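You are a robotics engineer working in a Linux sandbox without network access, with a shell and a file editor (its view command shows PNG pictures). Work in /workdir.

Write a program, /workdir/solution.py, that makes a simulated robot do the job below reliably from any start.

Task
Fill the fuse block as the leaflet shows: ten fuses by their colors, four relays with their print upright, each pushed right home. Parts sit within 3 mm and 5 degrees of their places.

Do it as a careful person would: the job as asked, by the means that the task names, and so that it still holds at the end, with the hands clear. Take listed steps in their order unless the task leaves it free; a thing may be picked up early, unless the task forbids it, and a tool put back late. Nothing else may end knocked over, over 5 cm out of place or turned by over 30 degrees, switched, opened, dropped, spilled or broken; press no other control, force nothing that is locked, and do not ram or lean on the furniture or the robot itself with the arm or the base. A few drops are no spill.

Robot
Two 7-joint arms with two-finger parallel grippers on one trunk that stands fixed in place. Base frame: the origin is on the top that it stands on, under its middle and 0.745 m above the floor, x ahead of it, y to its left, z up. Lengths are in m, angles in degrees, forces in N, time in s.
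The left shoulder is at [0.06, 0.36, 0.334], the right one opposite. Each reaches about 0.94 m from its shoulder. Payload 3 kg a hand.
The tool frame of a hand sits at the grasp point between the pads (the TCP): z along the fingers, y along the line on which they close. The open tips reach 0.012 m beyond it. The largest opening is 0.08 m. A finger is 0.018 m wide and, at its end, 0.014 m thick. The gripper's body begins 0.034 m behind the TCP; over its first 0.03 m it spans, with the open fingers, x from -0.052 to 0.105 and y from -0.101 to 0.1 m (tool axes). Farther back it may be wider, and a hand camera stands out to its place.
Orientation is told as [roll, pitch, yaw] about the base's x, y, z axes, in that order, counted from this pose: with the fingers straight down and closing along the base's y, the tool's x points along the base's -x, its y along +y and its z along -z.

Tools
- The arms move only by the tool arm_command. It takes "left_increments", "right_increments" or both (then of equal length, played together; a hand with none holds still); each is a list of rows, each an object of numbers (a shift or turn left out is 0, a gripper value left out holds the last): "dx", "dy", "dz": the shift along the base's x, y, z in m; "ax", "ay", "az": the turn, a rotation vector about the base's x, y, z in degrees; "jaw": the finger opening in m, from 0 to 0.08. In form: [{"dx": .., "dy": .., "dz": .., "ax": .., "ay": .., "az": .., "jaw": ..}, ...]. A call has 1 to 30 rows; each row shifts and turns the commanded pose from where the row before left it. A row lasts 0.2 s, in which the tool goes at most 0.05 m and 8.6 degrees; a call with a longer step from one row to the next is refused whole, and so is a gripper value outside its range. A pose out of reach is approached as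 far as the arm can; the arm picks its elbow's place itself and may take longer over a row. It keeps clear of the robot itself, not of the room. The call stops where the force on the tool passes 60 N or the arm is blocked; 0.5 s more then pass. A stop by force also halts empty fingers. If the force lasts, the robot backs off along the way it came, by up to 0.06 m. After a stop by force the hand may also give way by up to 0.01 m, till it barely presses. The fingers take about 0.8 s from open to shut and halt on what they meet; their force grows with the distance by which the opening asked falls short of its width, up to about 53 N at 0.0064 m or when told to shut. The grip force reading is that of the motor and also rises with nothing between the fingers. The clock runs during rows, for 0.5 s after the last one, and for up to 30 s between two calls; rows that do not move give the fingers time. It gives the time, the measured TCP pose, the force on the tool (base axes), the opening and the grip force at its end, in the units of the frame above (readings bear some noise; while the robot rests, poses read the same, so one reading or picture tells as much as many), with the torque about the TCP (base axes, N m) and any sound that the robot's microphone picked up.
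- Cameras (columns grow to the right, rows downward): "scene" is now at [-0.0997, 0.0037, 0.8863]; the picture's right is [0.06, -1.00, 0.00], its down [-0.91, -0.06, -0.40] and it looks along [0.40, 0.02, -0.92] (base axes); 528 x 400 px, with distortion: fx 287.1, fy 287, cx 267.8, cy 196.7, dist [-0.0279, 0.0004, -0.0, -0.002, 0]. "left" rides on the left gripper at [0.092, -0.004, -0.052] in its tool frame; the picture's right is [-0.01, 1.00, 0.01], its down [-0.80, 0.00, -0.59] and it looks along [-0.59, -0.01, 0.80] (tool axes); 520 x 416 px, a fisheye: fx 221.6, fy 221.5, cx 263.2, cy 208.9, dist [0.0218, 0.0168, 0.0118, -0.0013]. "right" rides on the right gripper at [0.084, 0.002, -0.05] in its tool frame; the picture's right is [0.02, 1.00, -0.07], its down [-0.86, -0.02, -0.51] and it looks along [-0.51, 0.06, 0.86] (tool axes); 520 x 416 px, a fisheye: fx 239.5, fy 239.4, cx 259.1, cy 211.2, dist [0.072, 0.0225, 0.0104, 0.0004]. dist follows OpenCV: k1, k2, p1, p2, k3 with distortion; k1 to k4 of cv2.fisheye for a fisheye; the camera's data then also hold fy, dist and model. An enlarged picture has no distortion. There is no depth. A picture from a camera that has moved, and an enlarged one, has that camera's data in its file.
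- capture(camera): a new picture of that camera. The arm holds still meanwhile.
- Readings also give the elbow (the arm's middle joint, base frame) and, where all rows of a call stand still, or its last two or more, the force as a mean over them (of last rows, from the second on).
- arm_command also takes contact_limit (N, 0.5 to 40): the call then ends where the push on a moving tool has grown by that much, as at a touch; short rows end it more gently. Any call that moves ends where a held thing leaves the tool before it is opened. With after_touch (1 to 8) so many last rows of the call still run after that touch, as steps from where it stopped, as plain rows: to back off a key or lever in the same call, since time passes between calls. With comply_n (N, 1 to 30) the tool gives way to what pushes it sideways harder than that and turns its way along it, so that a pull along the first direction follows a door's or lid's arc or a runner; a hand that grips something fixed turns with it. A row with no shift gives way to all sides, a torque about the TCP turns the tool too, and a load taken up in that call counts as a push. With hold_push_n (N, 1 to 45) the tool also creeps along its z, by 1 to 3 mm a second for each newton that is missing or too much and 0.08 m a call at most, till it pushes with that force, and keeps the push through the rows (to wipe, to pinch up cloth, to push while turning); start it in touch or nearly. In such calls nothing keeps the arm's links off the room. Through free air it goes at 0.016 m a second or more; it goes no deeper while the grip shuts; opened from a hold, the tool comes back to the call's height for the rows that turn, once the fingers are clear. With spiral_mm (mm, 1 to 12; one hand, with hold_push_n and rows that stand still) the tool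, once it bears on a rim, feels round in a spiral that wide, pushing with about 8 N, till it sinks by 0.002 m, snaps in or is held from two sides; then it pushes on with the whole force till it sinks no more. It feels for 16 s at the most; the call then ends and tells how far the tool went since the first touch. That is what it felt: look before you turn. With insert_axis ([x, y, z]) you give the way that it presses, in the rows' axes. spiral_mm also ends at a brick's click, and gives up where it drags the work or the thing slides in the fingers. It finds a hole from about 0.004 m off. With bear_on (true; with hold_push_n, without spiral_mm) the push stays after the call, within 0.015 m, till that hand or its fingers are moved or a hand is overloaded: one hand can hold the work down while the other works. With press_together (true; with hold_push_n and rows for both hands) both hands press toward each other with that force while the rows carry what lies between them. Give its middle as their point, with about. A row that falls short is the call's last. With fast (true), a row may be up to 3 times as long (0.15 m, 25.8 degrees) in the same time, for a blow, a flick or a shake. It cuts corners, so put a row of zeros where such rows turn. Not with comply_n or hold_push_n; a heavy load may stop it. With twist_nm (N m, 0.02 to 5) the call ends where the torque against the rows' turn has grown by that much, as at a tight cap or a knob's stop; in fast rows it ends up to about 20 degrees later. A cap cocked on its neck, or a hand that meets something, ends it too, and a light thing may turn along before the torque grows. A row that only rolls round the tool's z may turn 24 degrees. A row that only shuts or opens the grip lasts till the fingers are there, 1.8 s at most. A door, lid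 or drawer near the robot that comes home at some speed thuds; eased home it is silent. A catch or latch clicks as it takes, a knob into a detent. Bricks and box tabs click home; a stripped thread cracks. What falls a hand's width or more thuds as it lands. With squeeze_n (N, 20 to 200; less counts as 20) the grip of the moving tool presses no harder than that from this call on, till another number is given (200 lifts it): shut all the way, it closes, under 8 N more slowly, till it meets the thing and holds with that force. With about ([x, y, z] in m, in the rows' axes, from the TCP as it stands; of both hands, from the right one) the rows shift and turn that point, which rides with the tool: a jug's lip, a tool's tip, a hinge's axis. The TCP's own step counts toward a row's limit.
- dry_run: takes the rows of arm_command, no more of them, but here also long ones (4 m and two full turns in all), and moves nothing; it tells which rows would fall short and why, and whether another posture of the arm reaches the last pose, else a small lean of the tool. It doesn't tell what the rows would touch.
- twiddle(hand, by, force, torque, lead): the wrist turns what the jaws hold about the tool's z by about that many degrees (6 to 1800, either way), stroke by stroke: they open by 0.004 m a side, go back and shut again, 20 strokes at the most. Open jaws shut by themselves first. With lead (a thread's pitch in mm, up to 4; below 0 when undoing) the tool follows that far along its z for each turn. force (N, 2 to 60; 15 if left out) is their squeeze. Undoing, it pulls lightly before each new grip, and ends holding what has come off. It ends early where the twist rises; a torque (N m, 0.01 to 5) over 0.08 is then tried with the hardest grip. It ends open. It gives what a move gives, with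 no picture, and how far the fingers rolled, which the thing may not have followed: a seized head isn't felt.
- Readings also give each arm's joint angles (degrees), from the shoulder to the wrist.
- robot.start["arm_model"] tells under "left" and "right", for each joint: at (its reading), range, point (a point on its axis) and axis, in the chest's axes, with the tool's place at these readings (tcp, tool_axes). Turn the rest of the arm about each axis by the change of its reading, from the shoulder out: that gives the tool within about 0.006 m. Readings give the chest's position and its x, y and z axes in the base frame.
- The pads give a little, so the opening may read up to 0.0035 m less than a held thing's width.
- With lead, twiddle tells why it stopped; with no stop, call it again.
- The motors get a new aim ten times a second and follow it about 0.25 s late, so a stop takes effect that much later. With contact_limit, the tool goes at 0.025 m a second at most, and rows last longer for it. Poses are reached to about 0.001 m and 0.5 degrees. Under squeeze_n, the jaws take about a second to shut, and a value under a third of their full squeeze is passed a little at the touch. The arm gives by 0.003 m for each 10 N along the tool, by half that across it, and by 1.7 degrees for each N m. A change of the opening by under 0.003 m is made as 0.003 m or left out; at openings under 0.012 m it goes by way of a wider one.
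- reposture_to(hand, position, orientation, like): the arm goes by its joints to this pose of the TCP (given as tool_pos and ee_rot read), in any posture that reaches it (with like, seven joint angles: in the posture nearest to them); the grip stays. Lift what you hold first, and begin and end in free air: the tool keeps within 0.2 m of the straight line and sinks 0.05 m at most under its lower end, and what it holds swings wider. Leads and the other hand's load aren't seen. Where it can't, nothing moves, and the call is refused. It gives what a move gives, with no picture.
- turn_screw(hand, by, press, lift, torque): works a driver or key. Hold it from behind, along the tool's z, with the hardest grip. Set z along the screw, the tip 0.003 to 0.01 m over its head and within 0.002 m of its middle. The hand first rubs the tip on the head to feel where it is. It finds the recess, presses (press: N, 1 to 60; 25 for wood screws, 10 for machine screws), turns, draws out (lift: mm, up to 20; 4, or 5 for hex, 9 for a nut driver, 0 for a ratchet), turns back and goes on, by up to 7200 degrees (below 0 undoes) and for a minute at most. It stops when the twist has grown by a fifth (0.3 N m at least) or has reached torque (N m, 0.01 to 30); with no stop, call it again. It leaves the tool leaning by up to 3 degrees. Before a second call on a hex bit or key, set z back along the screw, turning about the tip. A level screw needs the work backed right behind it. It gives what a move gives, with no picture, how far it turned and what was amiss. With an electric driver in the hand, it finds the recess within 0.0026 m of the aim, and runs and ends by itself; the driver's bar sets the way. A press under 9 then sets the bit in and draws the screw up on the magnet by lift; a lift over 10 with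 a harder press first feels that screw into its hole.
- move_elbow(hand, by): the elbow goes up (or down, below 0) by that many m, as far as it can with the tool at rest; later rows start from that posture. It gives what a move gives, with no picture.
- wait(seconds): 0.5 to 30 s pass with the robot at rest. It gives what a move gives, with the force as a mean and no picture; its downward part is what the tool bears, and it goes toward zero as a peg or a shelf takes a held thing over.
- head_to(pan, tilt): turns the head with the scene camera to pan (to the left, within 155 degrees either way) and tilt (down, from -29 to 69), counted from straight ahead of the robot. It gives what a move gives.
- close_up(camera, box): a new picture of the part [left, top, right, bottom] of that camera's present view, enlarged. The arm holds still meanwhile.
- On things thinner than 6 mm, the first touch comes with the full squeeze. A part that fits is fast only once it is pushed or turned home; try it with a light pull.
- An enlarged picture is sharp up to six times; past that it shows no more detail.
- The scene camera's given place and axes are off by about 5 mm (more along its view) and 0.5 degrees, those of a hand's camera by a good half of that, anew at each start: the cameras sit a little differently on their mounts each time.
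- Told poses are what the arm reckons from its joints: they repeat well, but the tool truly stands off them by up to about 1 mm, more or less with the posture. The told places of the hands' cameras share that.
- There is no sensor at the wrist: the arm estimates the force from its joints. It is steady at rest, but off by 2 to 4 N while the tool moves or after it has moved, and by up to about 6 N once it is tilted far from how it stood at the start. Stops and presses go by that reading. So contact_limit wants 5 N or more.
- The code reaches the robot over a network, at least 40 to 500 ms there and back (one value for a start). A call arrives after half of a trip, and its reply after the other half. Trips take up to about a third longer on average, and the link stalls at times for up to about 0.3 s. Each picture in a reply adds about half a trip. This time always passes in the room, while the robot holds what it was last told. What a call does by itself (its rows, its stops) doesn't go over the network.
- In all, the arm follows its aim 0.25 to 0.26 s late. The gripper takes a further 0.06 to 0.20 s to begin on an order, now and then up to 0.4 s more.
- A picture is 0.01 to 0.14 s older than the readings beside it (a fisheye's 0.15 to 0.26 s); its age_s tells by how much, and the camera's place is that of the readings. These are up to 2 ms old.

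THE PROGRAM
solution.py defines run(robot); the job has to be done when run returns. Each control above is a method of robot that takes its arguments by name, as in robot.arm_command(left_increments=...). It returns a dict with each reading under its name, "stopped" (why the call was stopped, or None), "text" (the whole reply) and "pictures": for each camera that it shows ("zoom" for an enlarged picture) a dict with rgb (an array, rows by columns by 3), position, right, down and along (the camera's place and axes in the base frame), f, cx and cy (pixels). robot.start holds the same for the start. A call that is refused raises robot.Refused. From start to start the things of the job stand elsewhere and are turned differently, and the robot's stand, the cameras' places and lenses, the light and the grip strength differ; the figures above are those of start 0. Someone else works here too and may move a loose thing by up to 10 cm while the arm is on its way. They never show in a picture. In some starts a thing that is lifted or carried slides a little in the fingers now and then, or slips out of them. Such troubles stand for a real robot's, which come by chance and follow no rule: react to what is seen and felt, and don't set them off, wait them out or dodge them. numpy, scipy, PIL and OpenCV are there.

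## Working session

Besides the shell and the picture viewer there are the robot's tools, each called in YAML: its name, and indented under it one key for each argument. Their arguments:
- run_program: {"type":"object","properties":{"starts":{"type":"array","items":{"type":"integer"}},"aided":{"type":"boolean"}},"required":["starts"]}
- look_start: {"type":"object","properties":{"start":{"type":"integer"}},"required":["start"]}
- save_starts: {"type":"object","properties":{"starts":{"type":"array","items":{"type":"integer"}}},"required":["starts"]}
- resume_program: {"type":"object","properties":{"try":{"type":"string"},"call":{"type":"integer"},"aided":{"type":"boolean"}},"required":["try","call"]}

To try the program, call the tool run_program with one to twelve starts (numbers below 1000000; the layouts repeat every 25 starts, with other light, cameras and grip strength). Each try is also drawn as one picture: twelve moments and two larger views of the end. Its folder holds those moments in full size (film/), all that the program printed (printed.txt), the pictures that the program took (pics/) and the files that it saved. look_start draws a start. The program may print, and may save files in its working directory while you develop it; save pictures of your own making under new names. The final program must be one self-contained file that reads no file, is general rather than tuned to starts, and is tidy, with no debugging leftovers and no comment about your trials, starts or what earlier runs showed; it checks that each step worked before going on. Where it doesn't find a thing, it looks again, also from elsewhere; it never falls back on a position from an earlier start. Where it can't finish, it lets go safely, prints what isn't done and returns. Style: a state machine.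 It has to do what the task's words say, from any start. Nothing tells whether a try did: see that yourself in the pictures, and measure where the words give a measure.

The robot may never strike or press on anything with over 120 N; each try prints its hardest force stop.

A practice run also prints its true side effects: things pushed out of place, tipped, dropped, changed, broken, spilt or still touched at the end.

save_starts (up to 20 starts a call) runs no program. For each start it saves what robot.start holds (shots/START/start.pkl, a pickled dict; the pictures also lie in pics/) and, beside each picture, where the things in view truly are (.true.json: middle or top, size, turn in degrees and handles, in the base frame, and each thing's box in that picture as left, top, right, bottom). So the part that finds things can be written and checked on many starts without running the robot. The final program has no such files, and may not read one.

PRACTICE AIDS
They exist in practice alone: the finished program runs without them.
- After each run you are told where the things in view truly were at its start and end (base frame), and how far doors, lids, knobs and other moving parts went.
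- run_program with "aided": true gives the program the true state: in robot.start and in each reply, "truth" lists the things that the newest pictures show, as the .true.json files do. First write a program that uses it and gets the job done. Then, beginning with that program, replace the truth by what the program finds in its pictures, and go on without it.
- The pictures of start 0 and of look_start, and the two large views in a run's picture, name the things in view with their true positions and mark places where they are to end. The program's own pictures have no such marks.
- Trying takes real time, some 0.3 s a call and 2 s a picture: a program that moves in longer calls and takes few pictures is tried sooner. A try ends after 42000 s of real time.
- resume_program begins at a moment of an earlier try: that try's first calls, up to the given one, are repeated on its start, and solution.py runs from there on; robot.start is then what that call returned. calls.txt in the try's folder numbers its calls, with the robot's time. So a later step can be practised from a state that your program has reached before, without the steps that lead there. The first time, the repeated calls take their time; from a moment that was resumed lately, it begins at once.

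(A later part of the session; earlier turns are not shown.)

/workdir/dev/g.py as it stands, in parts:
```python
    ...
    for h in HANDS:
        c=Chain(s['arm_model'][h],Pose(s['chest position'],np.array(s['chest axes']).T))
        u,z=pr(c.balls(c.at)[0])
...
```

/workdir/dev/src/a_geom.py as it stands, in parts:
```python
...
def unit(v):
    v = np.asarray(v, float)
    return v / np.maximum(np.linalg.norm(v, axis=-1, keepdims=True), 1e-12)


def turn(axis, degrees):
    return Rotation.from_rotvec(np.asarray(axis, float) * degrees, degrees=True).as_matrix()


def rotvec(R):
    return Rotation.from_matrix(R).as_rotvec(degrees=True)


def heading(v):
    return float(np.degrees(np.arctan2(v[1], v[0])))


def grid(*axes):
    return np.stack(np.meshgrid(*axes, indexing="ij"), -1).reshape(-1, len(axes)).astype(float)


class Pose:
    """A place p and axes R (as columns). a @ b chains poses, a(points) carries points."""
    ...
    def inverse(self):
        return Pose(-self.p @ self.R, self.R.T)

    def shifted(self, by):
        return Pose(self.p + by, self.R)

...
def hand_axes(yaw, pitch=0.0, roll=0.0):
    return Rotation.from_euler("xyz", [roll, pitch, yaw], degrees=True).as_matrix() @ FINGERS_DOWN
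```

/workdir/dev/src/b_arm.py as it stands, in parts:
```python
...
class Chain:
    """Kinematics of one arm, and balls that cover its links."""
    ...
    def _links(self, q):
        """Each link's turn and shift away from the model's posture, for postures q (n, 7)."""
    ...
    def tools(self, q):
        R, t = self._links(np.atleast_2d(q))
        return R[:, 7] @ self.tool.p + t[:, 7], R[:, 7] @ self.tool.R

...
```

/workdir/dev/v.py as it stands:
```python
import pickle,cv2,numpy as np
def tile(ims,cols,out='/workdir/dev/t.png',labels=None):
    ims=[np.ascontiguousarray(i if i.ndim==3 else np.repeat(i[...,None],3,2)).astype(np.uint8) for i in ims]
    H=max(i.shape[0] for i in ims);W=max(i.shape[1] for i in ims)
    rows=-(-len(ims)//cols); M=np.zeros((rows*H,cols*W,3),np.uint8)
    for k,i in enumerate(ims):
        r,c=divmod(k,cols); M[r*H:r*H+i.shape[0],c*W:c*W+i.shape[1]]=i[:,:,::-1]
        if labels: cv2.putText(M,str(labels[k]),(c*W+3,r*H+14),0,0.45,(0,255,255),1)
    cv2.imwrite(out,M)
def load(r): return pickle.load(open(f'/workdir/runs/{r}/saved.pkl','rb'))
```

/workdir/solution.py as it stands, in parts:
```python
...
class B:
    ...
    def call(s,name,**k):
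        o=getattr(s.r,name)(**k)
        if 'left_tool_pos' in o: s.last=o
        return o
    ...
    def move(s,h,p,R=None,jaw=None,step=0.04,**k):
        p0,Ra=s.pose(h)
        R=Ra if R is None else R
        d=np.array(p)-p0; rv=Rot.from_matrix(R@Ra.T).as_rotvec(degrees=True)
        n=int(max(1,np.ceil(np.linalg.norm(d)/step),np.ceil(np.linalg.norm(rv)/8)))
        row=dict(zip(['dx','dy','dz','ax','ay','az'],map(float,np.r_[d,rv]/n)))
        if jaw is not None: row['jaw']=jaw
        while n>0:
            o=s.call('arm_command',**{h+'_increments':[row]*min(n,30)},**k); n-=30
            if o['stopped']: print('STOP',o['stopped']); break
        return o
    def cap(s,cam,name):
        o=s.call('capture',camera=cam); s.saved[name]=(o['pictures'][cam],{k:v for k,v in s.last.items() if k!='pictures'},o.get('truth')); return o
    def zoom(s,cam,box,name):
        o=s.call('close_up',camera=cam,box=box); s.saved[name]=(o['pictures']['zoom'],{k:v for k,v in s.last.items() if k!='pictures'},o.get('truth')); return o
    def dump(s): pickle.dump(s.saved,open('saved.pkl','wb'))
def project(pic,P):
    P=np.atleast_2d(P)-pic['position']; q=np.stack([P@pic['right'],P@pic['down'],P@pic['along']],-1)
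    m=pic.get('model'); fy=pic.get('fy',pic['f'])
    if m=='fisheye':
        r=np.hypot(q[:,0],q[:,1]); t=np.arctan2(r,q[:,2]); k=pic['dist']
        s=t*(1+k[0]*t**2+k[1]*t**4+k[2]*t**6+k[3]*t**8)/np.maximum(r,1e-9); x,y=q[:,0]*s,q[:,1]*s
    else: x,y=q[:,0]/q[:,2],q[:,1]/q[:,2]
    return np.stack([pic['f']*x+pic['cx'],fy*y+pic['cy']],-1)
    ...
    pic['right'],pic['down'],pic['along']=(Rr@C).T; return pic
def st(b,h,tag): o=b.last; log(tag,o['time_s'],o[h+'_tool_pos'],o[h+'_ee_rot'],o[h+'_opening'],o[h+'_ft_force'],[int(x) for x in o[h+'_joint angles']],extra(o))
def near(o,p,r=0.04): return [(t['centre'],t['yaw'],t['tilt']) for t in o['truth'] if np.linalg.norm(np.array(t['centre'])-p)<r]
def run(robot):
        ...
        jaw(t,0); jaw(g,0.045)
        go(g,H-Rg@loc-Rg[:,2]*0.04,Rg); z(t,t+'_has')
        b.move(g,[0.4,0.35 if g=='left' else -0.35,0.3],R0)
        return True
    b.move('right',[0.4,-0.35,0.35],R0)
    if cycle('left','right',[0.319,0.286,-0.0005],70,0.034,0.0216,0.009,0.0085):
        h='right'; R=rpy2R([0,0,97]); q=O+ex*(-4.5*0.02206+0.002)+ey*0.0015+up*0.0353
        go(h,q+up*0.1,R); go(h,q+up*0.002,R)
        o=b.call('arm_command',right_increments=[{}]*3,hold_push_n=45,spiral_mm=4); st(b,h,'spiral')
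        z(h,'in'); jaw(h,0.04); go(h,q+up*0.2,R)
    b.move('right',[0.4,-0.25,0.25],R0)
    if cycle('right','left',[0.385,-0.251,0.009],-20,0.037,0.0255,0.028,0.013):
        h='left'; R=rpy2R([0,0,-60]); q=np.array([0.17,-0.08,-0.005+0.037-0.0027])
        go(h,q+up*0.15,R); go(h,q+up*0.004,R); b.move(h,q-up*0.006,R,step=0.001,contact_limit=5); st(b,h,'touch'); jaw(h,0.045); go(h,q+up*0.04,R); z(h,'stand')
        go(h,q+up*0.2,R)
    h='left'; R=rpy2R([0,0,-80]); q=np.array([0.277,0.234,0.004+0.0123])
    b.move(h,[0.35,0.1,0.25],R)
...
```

View /workdir/dev/t.png

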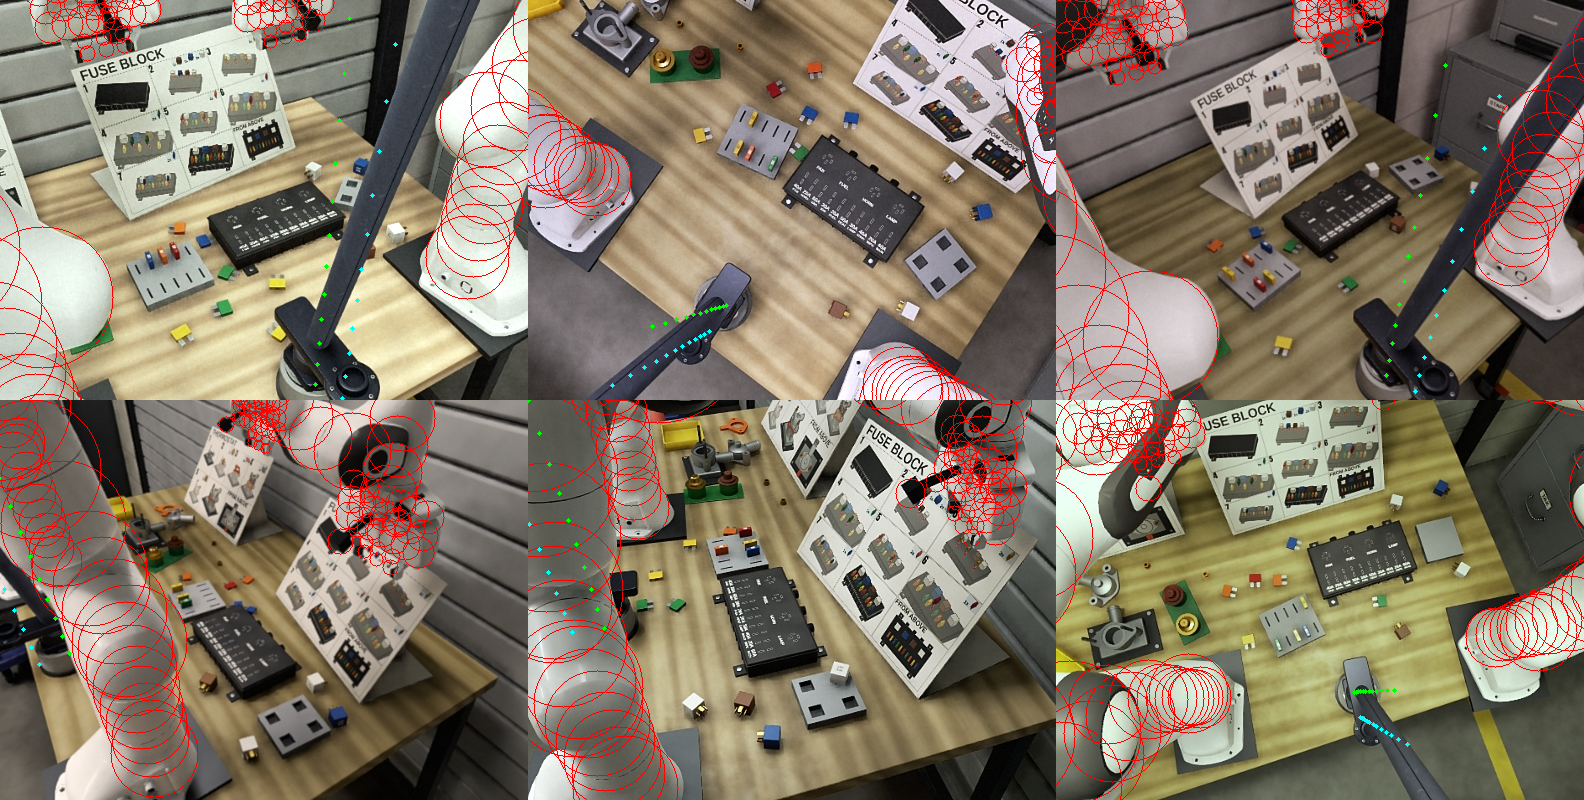

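```bash
cd /workdir/dev; cat >> src/b_arm.py <<'E'

    def solve(self, p, R, q, steps=45):
        """Move postures q till the tool is at places p with axes R. Returns them and which got there."""
        q = np.array(q, float)
        low, high = self.low + JOINT_MARGIN[0], self.high - JOINT_MARGIN[1]
        for step in range(steps + 1):
            turns, shifts = self._links(q)
            tip = turns[:, 7] @ self.tool.p + shifts[:, 7]
            twist = Rotation.from_matrix(R @ (turns[:, 7] @ self.tool.R).transpose(0, 2, 1)).as_rotvec()
            miss = np.hstack([p - tip, 0.25 * twist])
            if step == steps:
                return q, np.linalg.norm(miss, axis=1) < 0.5 * MM
            axis = np.einsum("njab,jb->nja", turns[:, :7], self.axis)
            point = np.einsum("njab,jb->nja", turns[:, :7], self.point) + shifts[:, :7]
            J = np.concatenate([np.cross(axis, tip[:, None] - point), 0.25 * axis], -1)
            ease = np.clip(low + 20 - q, 0, None) - np.clip(q - high + 20, 0, None)
            ease = np.radians(ease) * (0.2 if step < steps - 6 else 0.0)
            free = J * np.clip(np.minimum(q - low, high - q) / 8, 0.02, 1)[..., None]
            rest = miss - np.einsum("nja,nj->na", J, ease)
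            pull = np.linalg.solve(J.transpose(0, 2, 1) @ free + 2e-5 * np.eye(6), rest[..., None])
            dq = np.degrees((free @ pull)[..., 0] + ease)
            q = np.clip(q + dq * np.minimum(1, 20 / (abs(dq).max(1, keepdims=True) + 1e-9)), low, high)

    def seeds(self, p):
        """Postures with the elbow and the wrist turned various ways, roughly facing p."""
        sense = np.sign(self.axis[0][2])
        facing = self.at[0] + sense * (heading(p - self.point[0]) - heading(self.axis[1]) + 90)
        return np.array([[facing + swing, lean, -swing, 130, 0, 50, roll]
                         for swing, lean in ((0, 0), (55, -25), (-55, -25), (55, 25), (-55, 25), (110, -25), (-110, -25))
                         for roll in (-150, -45, 60)])

    def own_gap(self, balls):
        """Least distance between links of this arm that can meet."""
        gaps = [ball_gap(balls[:, a], self.radius[a], balls[:, b], self.radius[b])
                for a, b in ((self.link <= 2, self.link >= 6), (self.link == 3, self.link == 7),
                             (self.link == 0, self.link == 5))]
        return np.min(gaps, 0)


JOINT_MARGIN = np.array([[6, 6, 6, 34, 6, 30, 8], [6, 6, 6, 3, 6, 8, 8]], float)


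def ball_gap(a, ra, b, rb):
    square = (a ** 2).sum(-1)[..., None] + (b ** 2).sum(-1)[..., None, :] - 2 * a @ np.swapaxes(b, -1, -2)
    return (np.sqrt(np.maximum(square, 0)) - ra[:, None] - rb).min((-1, -2))


@dataclass
class Box:
    pose: Pose
    half: np.ndarray

    def distance(self, points):
        out = abs(self.pose.inverse()(points)) - self.half
        return np.linalg.norm(np.maximum(out, 0), axis=-1) + np.minimum(out.max(-1), 0)

    def corners(self):
        return self.pose(grid(*[(-1, 1)] * 3) * self.half)


# The camera mast with its foot, and the feet of the arms.
TRUNK = [Box(Pose([-0.02, 0, 0.06]), np.array([0.085, 0.03, 0.07])),
         Box(Pose([0, 0, 0.04]), np.array([0.045, 0.048, 0.06])),
         Box(Pose([-0.06, 0, 0.55], turn(EY, -8)), np.array([0.03, 0.02, 0.45])),
         Box(Pose([0.0, 0.36, 0.02]), np.array([0.1, 0.095, 0.04])),
         Box(Pose([0.0, -0.36, 0.02]), np.array([0.1, 0.095, 0.04]))]


class Trouble(Exception):
    """A step did not work out."""
E
cat > src/c_cam.py <<'E'


# ---------------------------------------------------------------- pictures

class Picture:
    """A hand camera's picture. Its place follows the present calibration of that camera."""

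    def __init__(self, data, mount):
        self.rgb = data.get("rgb")
        self.f = np.array([data["f"], data.get("fy", data["f"])], float)
        self.c = np.array([data["cx"], data["cy"]], float)
        self.k = np.array(data["dist"], float) if data.get("model") == "fisheye" else None
        axes = np.stack([data["right"], data["down"], data["along"]], 1)
        self.told = Pose(data["position"], Rotation.from_matrix(axes).as_matrix())
        self.mount = mount

    @property
    def pose(self):
        return self.told @ self.mount.error

    def pixels(self, points, pose=None):
        pose = pose or self.pose
        q = (np.asarray(points, float) - pose.p) @ pose.R
        if self.k is None:
            return self.f * q[..., :2] / np.maximum(q[..., 2:], 1e-4) + self.c
        r = np.maximum(np.hypot(q[..., 0], q[..., 1]), 1e-9)
        angle = np.arctan2(r, q[..., 2])
        bent = angle * np.polyval(np.r_[self.k[::-1], 1], np.minimum(angle, 1.4) ** 2)
        return self.f * q[..., :2] * (bent / r)[..., None] + self.c

    def shows(self, points, border=2):
        uv = self.pixels(points)
        return ((uv >= border) & (uv <= np.array(self.rgb.shape[1::-1]) - 1 - border)).all(-1)

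    def sample(self, points):
        return sample(self.rgb, self.pixels(points))


def sample(image, uv):
    """Image values at pixel places uv (..., 2), as floats."""
    shape = uv.shape[:-1]
    places = np.clip(uv, -1e4, 1e4).reshape(-1, shape[-1], 2).astype(np.float32)
    values = cv2.remap(np.asarray(image, np.float32), places, None, cv2.INTER_LINEAR, borderMode=cv2.BORDER_REPLICATE)
    return values.reshape(shape + image.shape[2:])


class Mount:
    """How a camera sits on its hand: as told, and the error that calibration has found."""

    def __init__(self, data, tool):
        self.error = Pose()
        self.lens = Picture(data, self)
        self.told = tool.inverse() @ self.lens.told

    def tool_for(self, eye, target, yaw):
        """The tool's pose that puts the camera at eye, looking at target."""
        along = unit(np.subtract(target, eye))
        right = turn(UP, yaw) @ EY
        right = unit(right - along * (along @ right))
        return Pose(eye, np.stack([right, np.cross(along, right), along], 1)) @ self.told.inverse()
E
cat > src/d_rig.py <<'E'


# ---------------------------------------------------------------- the robot

class Rig:
    """Moves the arms clear of each other and of the known obstacles, and takes pictures."""

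    def __init__(self, robot):
        self.robot = robot
        self.now = start = robot.start
        chest = Pose(start["chest position"], np.array(start["chest axes"]).T)
        self.chain = {h: Chain(start["arm_model"][h], chest) for h in HANDS}
        self.mount = {h: Mount(start["pictures"][h], self.pose(h)) for h in HANDS}
        self.aim = {h: self.pose(h) for h in HANDS}
        self.obstacles = list(TRUNK)
        self.floor = 0.1
        self.random = np.random.default_rng(0)

    def call(self, name, **arguments):
        try:
            reply = getattr(self.robot, name)(**arguments)
        except self.robot.Refused as refusal:
            raise Trouble(f"{name} was refused: {refusal}") from refusal
        if "left_tool_pos" in reply:
            self.now = reply
        return reply

    def pose(self, hand):
        roll, pitch, yaw = self.now[hand + "_ee_rot"]
        return Pose(self.now[hand + "_tool_pos"], hand_axes(yaw, pitch, roll))

    def joints(self, hand):
        return np.array(self.now[hand + "_joint angles"], float)

    def opening(self, hand):
        return self.now[hand + "_opening"]

    def capture(self, hand):
        return Picture(self.call("capture", camera=hand)["pictures"][hand], self.mount[hand])

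    def zoom(self, hand, points):
        """An enlarged picture that holds these points."""
        mount = self.mount[hand]
        size = np.array(mount.lens.rgb.shape[1::-1])
        uv = mount.lens.pixels(points, self.pose(hand) @ mount.told @ mount.error)
        low = np.clip(uv.min(0), 0, size - 24)
        high = np.clip(uv.max(0), low + 24, size)
        reply = self.call("close_up", camera=hand, box=[int(v) for v in (*low, *high)])
        return Picture(reply["pictures"]["zoom"], mount)

    def rows(self, hand, target, step, jaw=None):
        start = self.aim[hand]
        distance, angle = start.gap(target)
        count = int(np.clip(np.ceil(max(distance / step, angle / 7)), 1, 30))
        change = np.r_[target.p - start.p, rotvec(target.R @ start.R.T)] / count
        row = dict(zip(("dx", "dy", "dz", "ax", "ay", "az"), change.tolist()))
        if jaw is not None:
            row["jaw"] = float(jaw)
        return [row] * count

    def slide(self, hand, target, step=0.03, jaw=None, **options):
        """Move the tool in a straight line, by step a row."""
        reply = self.call("arm_command", **{hand + "_increments": self.rows(hand, target, step, jaw)}, **options)
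        distance, angle = self.pose(hand).gap(target)
        arrived = not reply["stopped"] and "hold_push_n" not in options and distance < 4 * MM and angle < 2
        self.aim[hand] = target if arrived else self.pose(hand)
        return arrived

    def jaw(self, hand, width):
        self.call("arm_command", **{hand + "_increments": [{"jaw": float(width)}, {}]})

    def clearance(self, hand, q, floor, other=None):
        """For postures q: least distance to the obstacles, to the other arm and, for the wrist and hand, to the floor."""
        chain, mate = self.chain[hand], self.chain[OTHER[hand]]
        balls = chain.balls(q)
        moving, outer = chain.link >= 3, chain.link >= 5
        mate_balls = mate.balls(self.joints(OTHER[hand]) if other is None else other)
        gaps = [chain.own_gap(balls), ball_gap(balls[:, moving], chain.radius[moving], mate_balls, mate.radius),
                (balls[:, outer, 2] - chain.radius[outer]).min(1) - floor]
        gaps += [(box.distance(balls[:, moving]) - chain.radius[moving]).min(1) for box in self.obstacles]
        return np.min(gaps, 0)

    def postures(self, hand, routes, other=None, floor=-1.0):
        """For each route (a few poses in a row) the cost and the best posture at its first pose; cost inf if none."""
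        chain = self.chain[hand]
        seeds = np.array([np.vstack([self.joints(hand), chain.seeds(route[-1].p)]) for route in routes])
        owner = np.repeat(np.arange(len(routes)), seeds.shape[1])
        q = seeds.reshape(-1, 7)
        cost = np.zeros(len(q))
        for leg in range(-1, -len(routes[0]) - 1, -1):
            before = q
            q, good = chain.solve(np.array([r[leg].p for r in routes])[owner],
                                  np.array([r[leg].R for r in routes])[owner], q, 45 if leg == -1 else 14)
            if leg < -1:
                good &= abs(q - before).max(1) < 60
            q, owner, cost = q[good], owner[good], cost[good]
            if not len(q):
                break
            gap = self.clearance(hand, q, floor, other)
            room = np.minimum(q - chain.low - JOINT_MARGIN[0], chain.high - JOINT_MARGIN[1] - q)
            strain = (np.clip(1 - room / 20, 0, 1) ** 2).sum(1) + 2 * np.clip(1 - gap / 0.04, 0, 1) ** 2
            cost = np.maximum(cost, np.where(gap > 0.008, strain, np.inf))
        cost = cost + (q[:, 2] / 110) ** 2 + (q[:, 4] / 170) ** 2 + abs(q - self.joints(hand)).max(1, initial=0) / 400
        best = [(np.inf, None)] * len(routes)
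        for index in np.argsort(-cost):
            if np.isfinite(cost[index]):
                best[owner[index]] = (float(cost[index]), q[index])
        return best

    def path(self, hand, goal):
        """Postures from the present one to goal, with clear straight lines between them."""
        chain, start = self.chain[hand], self.joints(hand)
        ends = np.minimum(self.clearance(hand, np.array([start, goal]), self.floor - 0.015), 0.015) - 0.003

        def clear(way):
            q = np.vstack([np.linspace(a, b, int(abs(b - a).max() / 2.5) + 2) for a, b in zip(way, way[1:])])
            need = np.minimum(ends[0] + abs(q - start).max(1) / 4000, ends[1] + abs(q - goal).max(1) / 4000)
            return (self.clearance(hand, q, self.floor - 0.015) > np.minimum(need, 0.012)).all()

        if clear([start, goal]):
            return [start, goal]
        for spread, shares in itertools.product((8, 16, 30, 50), ([0.5], [0.2, 0.8])):
            middle = start + np.array(shares)[:, None] * (goal - start)
            vias = np.clip(middle + self.random.normal(0, spread, (150, len(shares), 7)),
                           chain.low + JOINT_MARGIN[0], chain.high - JOINT_MARGIN[1])
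            gap = self.clearance(hand, vias.reshape(-1, 7), self.floor).reshape(150, -1).min(1)
            for index in np.argsort(-gap)[:25]:
                if gap[index] > 0.012 and clear([start, *vias[index], goal]):
                    return [start, *vias[index], goal]
        raise Trouble(f"the {hand} arm has no clear way")

    def legs(self, hand, a, b):
        """Split the line from posture a to b till the tool's way is nearly straight. Returns the ends."""
        tips, _ = self.chain[hand].tools(np.linspace(a, b, 11))
        bulge = np.linalg.norm(tips - np.linspace(tips[0], tips[-1], 11), axis=1).max()
        if bulge < 0.12 and tips[:, 2].min() > min(tips[0, 2], tips[-1, 2]) - 0.03:
            return [b]
        return self.legs(hand, a, (a + b) / 2) + self.legs(hand, (a + b) / 2, b)

    def travel(self, hand, target, posture=None):
        """Go to a pose through free air, by the joints."""
        if posture is None:
            posture = self.postures(hand, [[target]])[0][1]
        if posture is None:
            raise Trouble(f"the {hand} arm can't reach its place")
        way = self.path(hand, posture)
        stops = [q for a, b in zip(way, way[1:]) for q in self.legs(hand, a, b)]
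        poses = [Pose(p, R) for p, R in zip(*self.chain[hand].tools(np.array(stops)))][:-1] + [target]
        for q, pose in zip(stops, poses):
            angles = Rotation.from_matrix(pose.R @ FINGERS_DOWN).as_euler("xyz", degrees=True)
            reply = self.call("reposture_to", hand=hand, position=pose.p.tolist(), orientation=angles.tolist(),
                              like=q.tolist())
            distance, angle = self.pose(hand).gap(pose)
            if reply["stopped"] or distance > 6 * MM or angle > 3:
                self.aim[hand] = self.pose(hand)
                raise Trouble(f"the {hand} arm stopped on its way: {reply['stopped']}")
            self.aim[hand] = pose
E
cat > devlog.py <<'E'


# ---- DEV ONLY
import pickle, time, traceback
_lf = []
def log(*a):
    with open('log.txt', 'a') as f: print(*a, file=f)
def _extra(o): return [l for l in o['text'].split('\n') if not l.startswith(('left_','right_','left joints','right joints','chest','head','time'))] or ''
_call = Rig.call
_n = [0]
SAVED = {}
def _logged(self, name, **k):
    t0 = time.time()
    try: o = _call(self, name, **k)
    except Trouble as e:
        log('   REFUSED', name, e, {a: np.round(b, 3).tolist() for a, b in k.items() if a in ('position', 'orientation', 'like', 'box')}); raise
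    _n[0] += 1
    h = k.get('hand') or k.get('camera') or ('left' if 'left_increments' in k else 'right')
    if name in ('capture', 'close_up'):
        pic = list(o['pictures'].values())[0]
        pickle.dump(dict(pic=pic, hand=h, now={a: b for a, b in self.now.items() if a not in ('pictures', 'truth', 'arm_model')}, truth=o.get('truth'),
                         err={a: (m.error.p, m.error.R) for a, m in self.mount.items()}), open('p%04d.pkl' % _n[0], 'wb'))
        log('   #%d' % _n[0], name, h, k.get('box', ''))
    elif name == 'dry_run': log('   #%d dry' % _n[0], o['text'])
    else:
        log('   #%d %.1f' % (_n[0], o['time_s']), name[:5], h[0], o[h+'_tool_pos'], o[h+'_ee_rot'], o[h+'_opening'], o[h+'_ft_force'], [int(x) for x in o[h+'_joint angles']],
            'dq %.0f' % abs(np.array(k['like'])-o[h+'_joint angles']).max() if 'like' in k else '', _extra(o))
    return o
Rig.call = _logged
E
cat > x_survey.py <<'E'
def run(robot):
    rig=Rig(robot)
    pickle.dump(robot.start,open('start.pkl','wb'))
    for h in HANDS:
        p=rig.pose(h); rig.slide(h,p.shifted(UP*(0.38-p.p[2])))
    rig.obstacles.append(Box(Pose([0.85,0,0.14]),np.array([0.37,1.5,0.16])))
    rig.floor=0.2
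    for h,ys in(('right',(-0.18,-0.36,-0.54,-0.72)),('left',(0.0,0.18,0.36))):
        if h=='right': rig.travel('left',Pose([0.38,0.4,0.4],hand_axes(0)))
        rig.travel(h,Pose([0.4,SIDE[h]*0.15,0.42],hand_axes(0,-25))); rig.capture(h)
        for y in ys:
            eye=np.array([0.38,y,0.45])
            rig.travel(h,rig.mount[h].tool_for(eye,eye-UP,0))
            rig.capture(h)
            for x in (0.2,0.4):
                rig.zoom(h,np.array([x,y,0])+0.18*np.array([EX,-EX,EY,-EY]))
    if PROBE:
        def probe(h,pose,d,n=25):
            rig.floor=0.07; rig.travel(h,pose)
            k=('dx','dy','dz','ax','ay','az'); o=rig.call('dry_run',**{h+'_increments':[dict(zip(k,map(float,d)))]*n})
            q=rig.joints(h)[None]; out=[]
            for i in range(1,n+1):
                q,g=rig.chain[h].solve(pose.p+np.array(d[:3])*i,(turn(d[3:],i)@pose.R)[None],q,12); out.append((i,int(1000*rig.clearance(h,q,-1)[0])) if g[0] else (i,'x'))
            log(out)
        rig.obstacles.pop()
        probe('left',Pose([0.22,0,0.1],hand_axes(-90)),[-.005,0,-.003,0,0,0],30)
        probe('left',Pose([0.3,-0.25,0.1],hand_axes(-150)),[-.005,-.003,-.002,0,0,0],30)
        probe('left',Pose([0.3,0.12,0.1],hand_axes(-45,10)),[-.005,.005,-.001,0,0,0],30)
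        probe('left',Pose([0.3,0.0,0.15],hand_axes(-55,-10)),[0,0,0,-1.6,-1.1,0],30)
        probe('left',Pose([0.3,0.0,0.15],hand_axes(-145,0)),[0,0,0,-1.6,-1.1,0],30)
PROBE=True
E
cat src/[a-d]_*.py devlog.py x_survey.py > ../solution.py
```

```text
(no output)
```

run_program:
  starts: [3]
  aided: true

```text
start 3: the program ran to its end; ended at 47 s after 45 calls; force stops 0; side effects: none; picture: runs/010_start3/film.png
truly, at the start (base frame, m): maxi fuse middle [0.108, -0.004, -0.005], turned -68.0 degrees; maxi fuse middle [0.177, 0.133, -0.005], turned 96.0 degrees; maxi fuse middle [0.201, -0.058, -0.005], turned -122.0 degrees; maxi fuse middle [0.195, 0.056, -0.005], turned -8.0 degrees; maxi fuse middle [0.26, 0.008, -0.005], turned 126.0 degrees; maxi fuse middle [0.42, 0.043, -0.005], turned -27.0 degrees; maxi fuse middle [0.34, 0.101, 0.013], turned -1.0 degrees; maxi fuse middle [0.34, 0.077, 0.013], turned 179.0 degrees; maxi fuse middle [0.34, 0.125, 0.013], turned -4.0 degrees; maxi fuse middle [0.36, 0.007, -0.005], turned 176.0 degrees; cube relay middle [0.18, -0.232, 0.005], turned 77.0 degrees; cube relay middle [0.185, -0.319, 0.005], turned -101.0 degrees; cube relay middle [0.432, -0.284, 0.005], turned 111.0 degrees; cube relay middle [0.395, -0.395, 0.005], turned -67.0 degrees; leaflet middle [0.614, -0.086, 0.127], turned -83.0 degrees; relay holder middle [0.311, -0.331, 0.0], turned -49.0 degrees
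truly, at the end (base frame, m): maxi fuse middle [0.108, -0.004, -0.005], turned -68.0 degrees; maxi fuse middle [0.177, 0.133, -0.005], turned 96.0 degrees; maxi fuse middle [0.201, -0.058, -0.005], turned -122.0 degrees; maxi fuse middle [0.195, 0.056, -0.005], turned -8.0 degrees; maxi fuse middle [0.26, 0.008, -0.005], turned 126.0 degrees; maxi fuse middle [0.42, 0.043, -0.005], turned -27.0 degrees; maxi fuse middle [0.34, 0.101, 0.013], turned -1.0 degrees; maxi fuse middle [0.34, 0.077, 0.013], turned 179.0 degrees; maxi fuse middle [0.34, 0.125, 0.013], turned -4.0 degrees; maxi fuse middle [0.36, 0.007, -0.005], turned 176.0 degrees; cube relay middle [0.18, -0.232, 0.005], turned 77.0 degrees; cube relay middle [0.185, -0.319, 0.005], turned -101.0 degrees; cube relay middle [0.432, -0.284, 0.005], turned 111.0 degrees; cube relay middle [0.395, -0.395, 0.005], turned -67.0 degrees; fuse holder middle [0.308, 0.102, 0.0], turned -91.0 degrees; rusty thermostat middle [0.34, 0.257, 0.023], turned -94.0 degrees
```

```bash
cd /workdir/dev; grep -v "capture\|close_up" ../runs/010_start3/log.txt | cut -c1-400; df -h /workdir | tail -1; du -sh ../runs/010_start3; cat >> v.py <<'E'
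import glob
def recs(r): return [pickle.load(open(f,'rb')) for f in sorted(glob.glob(f'/workdir/runs/{r}/p[0-9]*.pkl'))]
E
python3 -c "
from v import *
d=recs('010_start3')
tile([cv2.resize(r['pic']['rgb'],None,fx=.5,fy=.5,interpolation=cv2.INTER_AREA) for r in d],6)
"
```

```text
   #1 1.1 arm_c l [0.5374, 0.0883, 0.38] [0.0, 0.0, 0.0] 0.08 [0.0, 0.4, -1.1] [23, -1, 6, 113, 0, 68, 29]  
   #2 2.5 arm_c r [0.5027, -0.2455, 0.3807] [0.0, 0.0, 0.0] 0.08 [-1.1, 0.1, -0.6] [6, -17, 7, 130, 2, 67, 12]  
   #3 4.6 repos l [0.3798, 0.3996, 0.3997] [0.1, 0.0, -0.1] 0.08 [0.2, -1.7, 0.4] [-4, -43, -1, 147, -1, 76, -5] dq 0 
   #4 6.3 repos r [0.3997, -0.1501, 0.4201] [-0.1, -25.2, 0.0] 0.08 [2.3, 1.7, -0.9] [18, -42, 15, 150, -3, 50, 34] dq 0 
   #6 9.0 repos r [0.428, -0.1831, 0.3579] [-2.1, 33.6, -1.4] 0.08 [0.0, 0.2, -0.4] [16, -4, 3, 118, 10, 98, 19] dq 3 
   #10 12.1 repos r [0.4278, -0.3639, 0.3579] [-2.1, 33.5, -1.5] 0.08 [-1.1, 0.4, 0.7] [1, -10, -1, 124, -1, 99, 1] dq 0 
   #14 15.0 repos r [0.4278, -0.5438, 0.3578] [-1.6, 33.6, -1.2] 0.08 [-1.0, -1.2, -1.2] [-7, -5, -12, 118, -12, 97, -16] dq 0 
   #18 17.8 repos r [0.4274, -0.7251, 0.3578] [-2.1, 33.6, -1.6] 0.08 [-0.2, -0.6, 0.2] [-17, 10, -21, 101, -17, 95, -35] dq 1 
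   #22 21.0 repos l [0.4, 0.1499, 0.4198] [0.0, -25.0, 0.3] 0.08 [-1.1, 2.4, 0.9] [18, -42, 15, 150, -3, 50, 34] dq 0 
   #24 23.9 repos l [0.4325, 0.0091, 0.3581] [1.0, 31.6, 3.6] 0.08 [1.6, -2.9, -0.3] [39, 8, -3, 103, 19, 94, 35] dq 0 
   #28 27.5 repos l [0.4331, 0.1872, 0.3582] [1.0, 31.5, 3.6] 0.08 [1.7, -4.4, -3.1] [30, -6, -10, 119, 10, 95, 21] dq 7 
   #32 30.3 repos l [0.4324, 0.3684, 0.3586] [0.8, 31.5, 3.7] 0.08 [0.1, -3.7, -1.9] [13, -11, -14, 124, -1, 97, 4] dq 0 
   #36 34.5 repos l [0.2205, -0.0015, 0.1] [-0.2, 0.0, -90.0] 0.08 [0.1, -0.5, 0.0] [63, 4, 2, 156, 0, 19, -23] dq 3 
   #37 dry left hand would fall short: row 18, 19, 20, 21, 22, 23, 24, 25, 26, 27, 28, 29, 30 (row 18: the arm would meet the robot's body; short by 0.004 m and 0.0 degrees; no clear posture reaches the last pose from here)
[(1, 47), (2, 41), (3, 35), (4, 30), (5, 24), (6, 19), (7, 14), (8, 9), (9, 3), (10, 0), (11, -5), (12, -11), (13, -15), (14, -21), (15, -26), (16, -30), (17, -36), (18, -41), (19, -45), (20, -51), (21, -55), (22, -55), (23, -55), (24, -55), (25, -55), (26, -55), (27, -55), (28, -56), (29, -59), (30, -60)]
   #38 38.1 repos l [0.2996, -0.2495, 0.1] [-0.1, 0.1, -149.7] 0.08 [-0.1, -0.6, -0.1] [64, 36, 4, 102, -4, 41, -78] dq 2 
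   #39 dry left hand would fall short: row 19, 20, 21, 22, 23, 24, 25, 26, 27, 28, 29, 30 (row 19: the arm would meet the robot's body; short by 0.005 m and 0.0 degrees; no clear posture reaches the last pose from here)
[(1, 101), (2, 99), (3, 95), (4, 90), (5, 84), (6, 79), (7, 74), (8, 68), (9, 63), (10, 58), (11, 53), (12, 48), (13, 43), (14, 38), (15, 34), (16, 29), (17, 25), (18, 20), (19, 16), (20, 12), (21, 8), (22, 4), (23, 1), (24, -1), (25, -4), (26, -7), (27, -13), (28, -18), (29, -23), (30, -28)]
   #40 41.3 repos l [0.3, 0.1206, 0.1003] [-0.1, 10.0, -45.2] 0.08 [0.3, 0.2, -1.3] [45, 0, 0, 160, 0, 30, 0] dq 2 
   #41 dry left hand would fall short: row 18, 19, 20, 21, 22, 23, 24, 25, 26, 27, 28, 29, 30 (row 18: joint 4 at its end (1 is at the shoulder); short by 0.007 m and 0.0 degrees; no clear posture reaches the last pose from here; it does with the tool turned by [0.0, 30.0, 4.0] degrees about the base axes)
[(1, 158), (2, 153), (3, 146), (4, 139), (5, 132), (6, 125), (7, 118), (8, 111), (9, 'x'), (10, 'x'), (11, 'x'), (12, 'x'), (13, 'x'), (14, 'x'), (15, 'x'), (16, 'x'), (17, 'x'), (18, 'x'), (19, 'x'), (20, 'x'), (21, 'x'), (22, 'x'), (23, 'x'), (24, 'x'), (25, 'x'), (26, 'x'), (27, 'x'), (28, 'x'), (29, 'x'), (30, 'x')]
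   #42 43.1 repos l [0.2995, 0.0001, 0.15] [0.4, -9.8, -55.1] 0.08 [1.7, -1.3, -1.0] [50, -1, 6, 156, -1, 15, 2] dq 4 
   #43 dry every row is in reach
[(1, 152), (2, 151), (3, 150), (4, 149), (5, 148), (6, 'x'), (7, 'x'), (8, 144), (9, 143), (10, 138), (11, 129), (12, 122), (13, 116), (14, 110), (15, 103), (16, 98), (17, 92), (18, 87), (19, 82), (20, 78), (21, 74), (22, 70), (23, 68), (24, 'x'), (25, 'x'), (26, 'x'), (27, 'x'), (28, 'x'), (29, 'x'), (30, 'x')]
   #44 46.5 repos l [0.3001, -0.0001, 0.1497] [0.1, 0.0, -145.1] 0.08 [2.0, -1.8, -0.9] [50, 0, 6, 150, 0, 29, -88] dq 7 
   #45 dry every row is in reach
[(1, 178), (2, 176), (3, 175), (4, 173), (5, 172), (6, 171), (7, 169), (8, 168), (9, 164), (10, 159), (11, 'x'), (12, 'x'), (13, 162), (14, 150), (15, 140), (16, 131), (17, 123), (18, 116), (19, 109), (20, 103), (21, 97), (22, 91), (23, 86), (24, 81), (25, 77), (26, 73), (27, 70), (28, 68), (29, 'x'), (30, 'x')]
/dev/vda        252G  1.7G   80G   3% /
32M	../runs/010_start3
```

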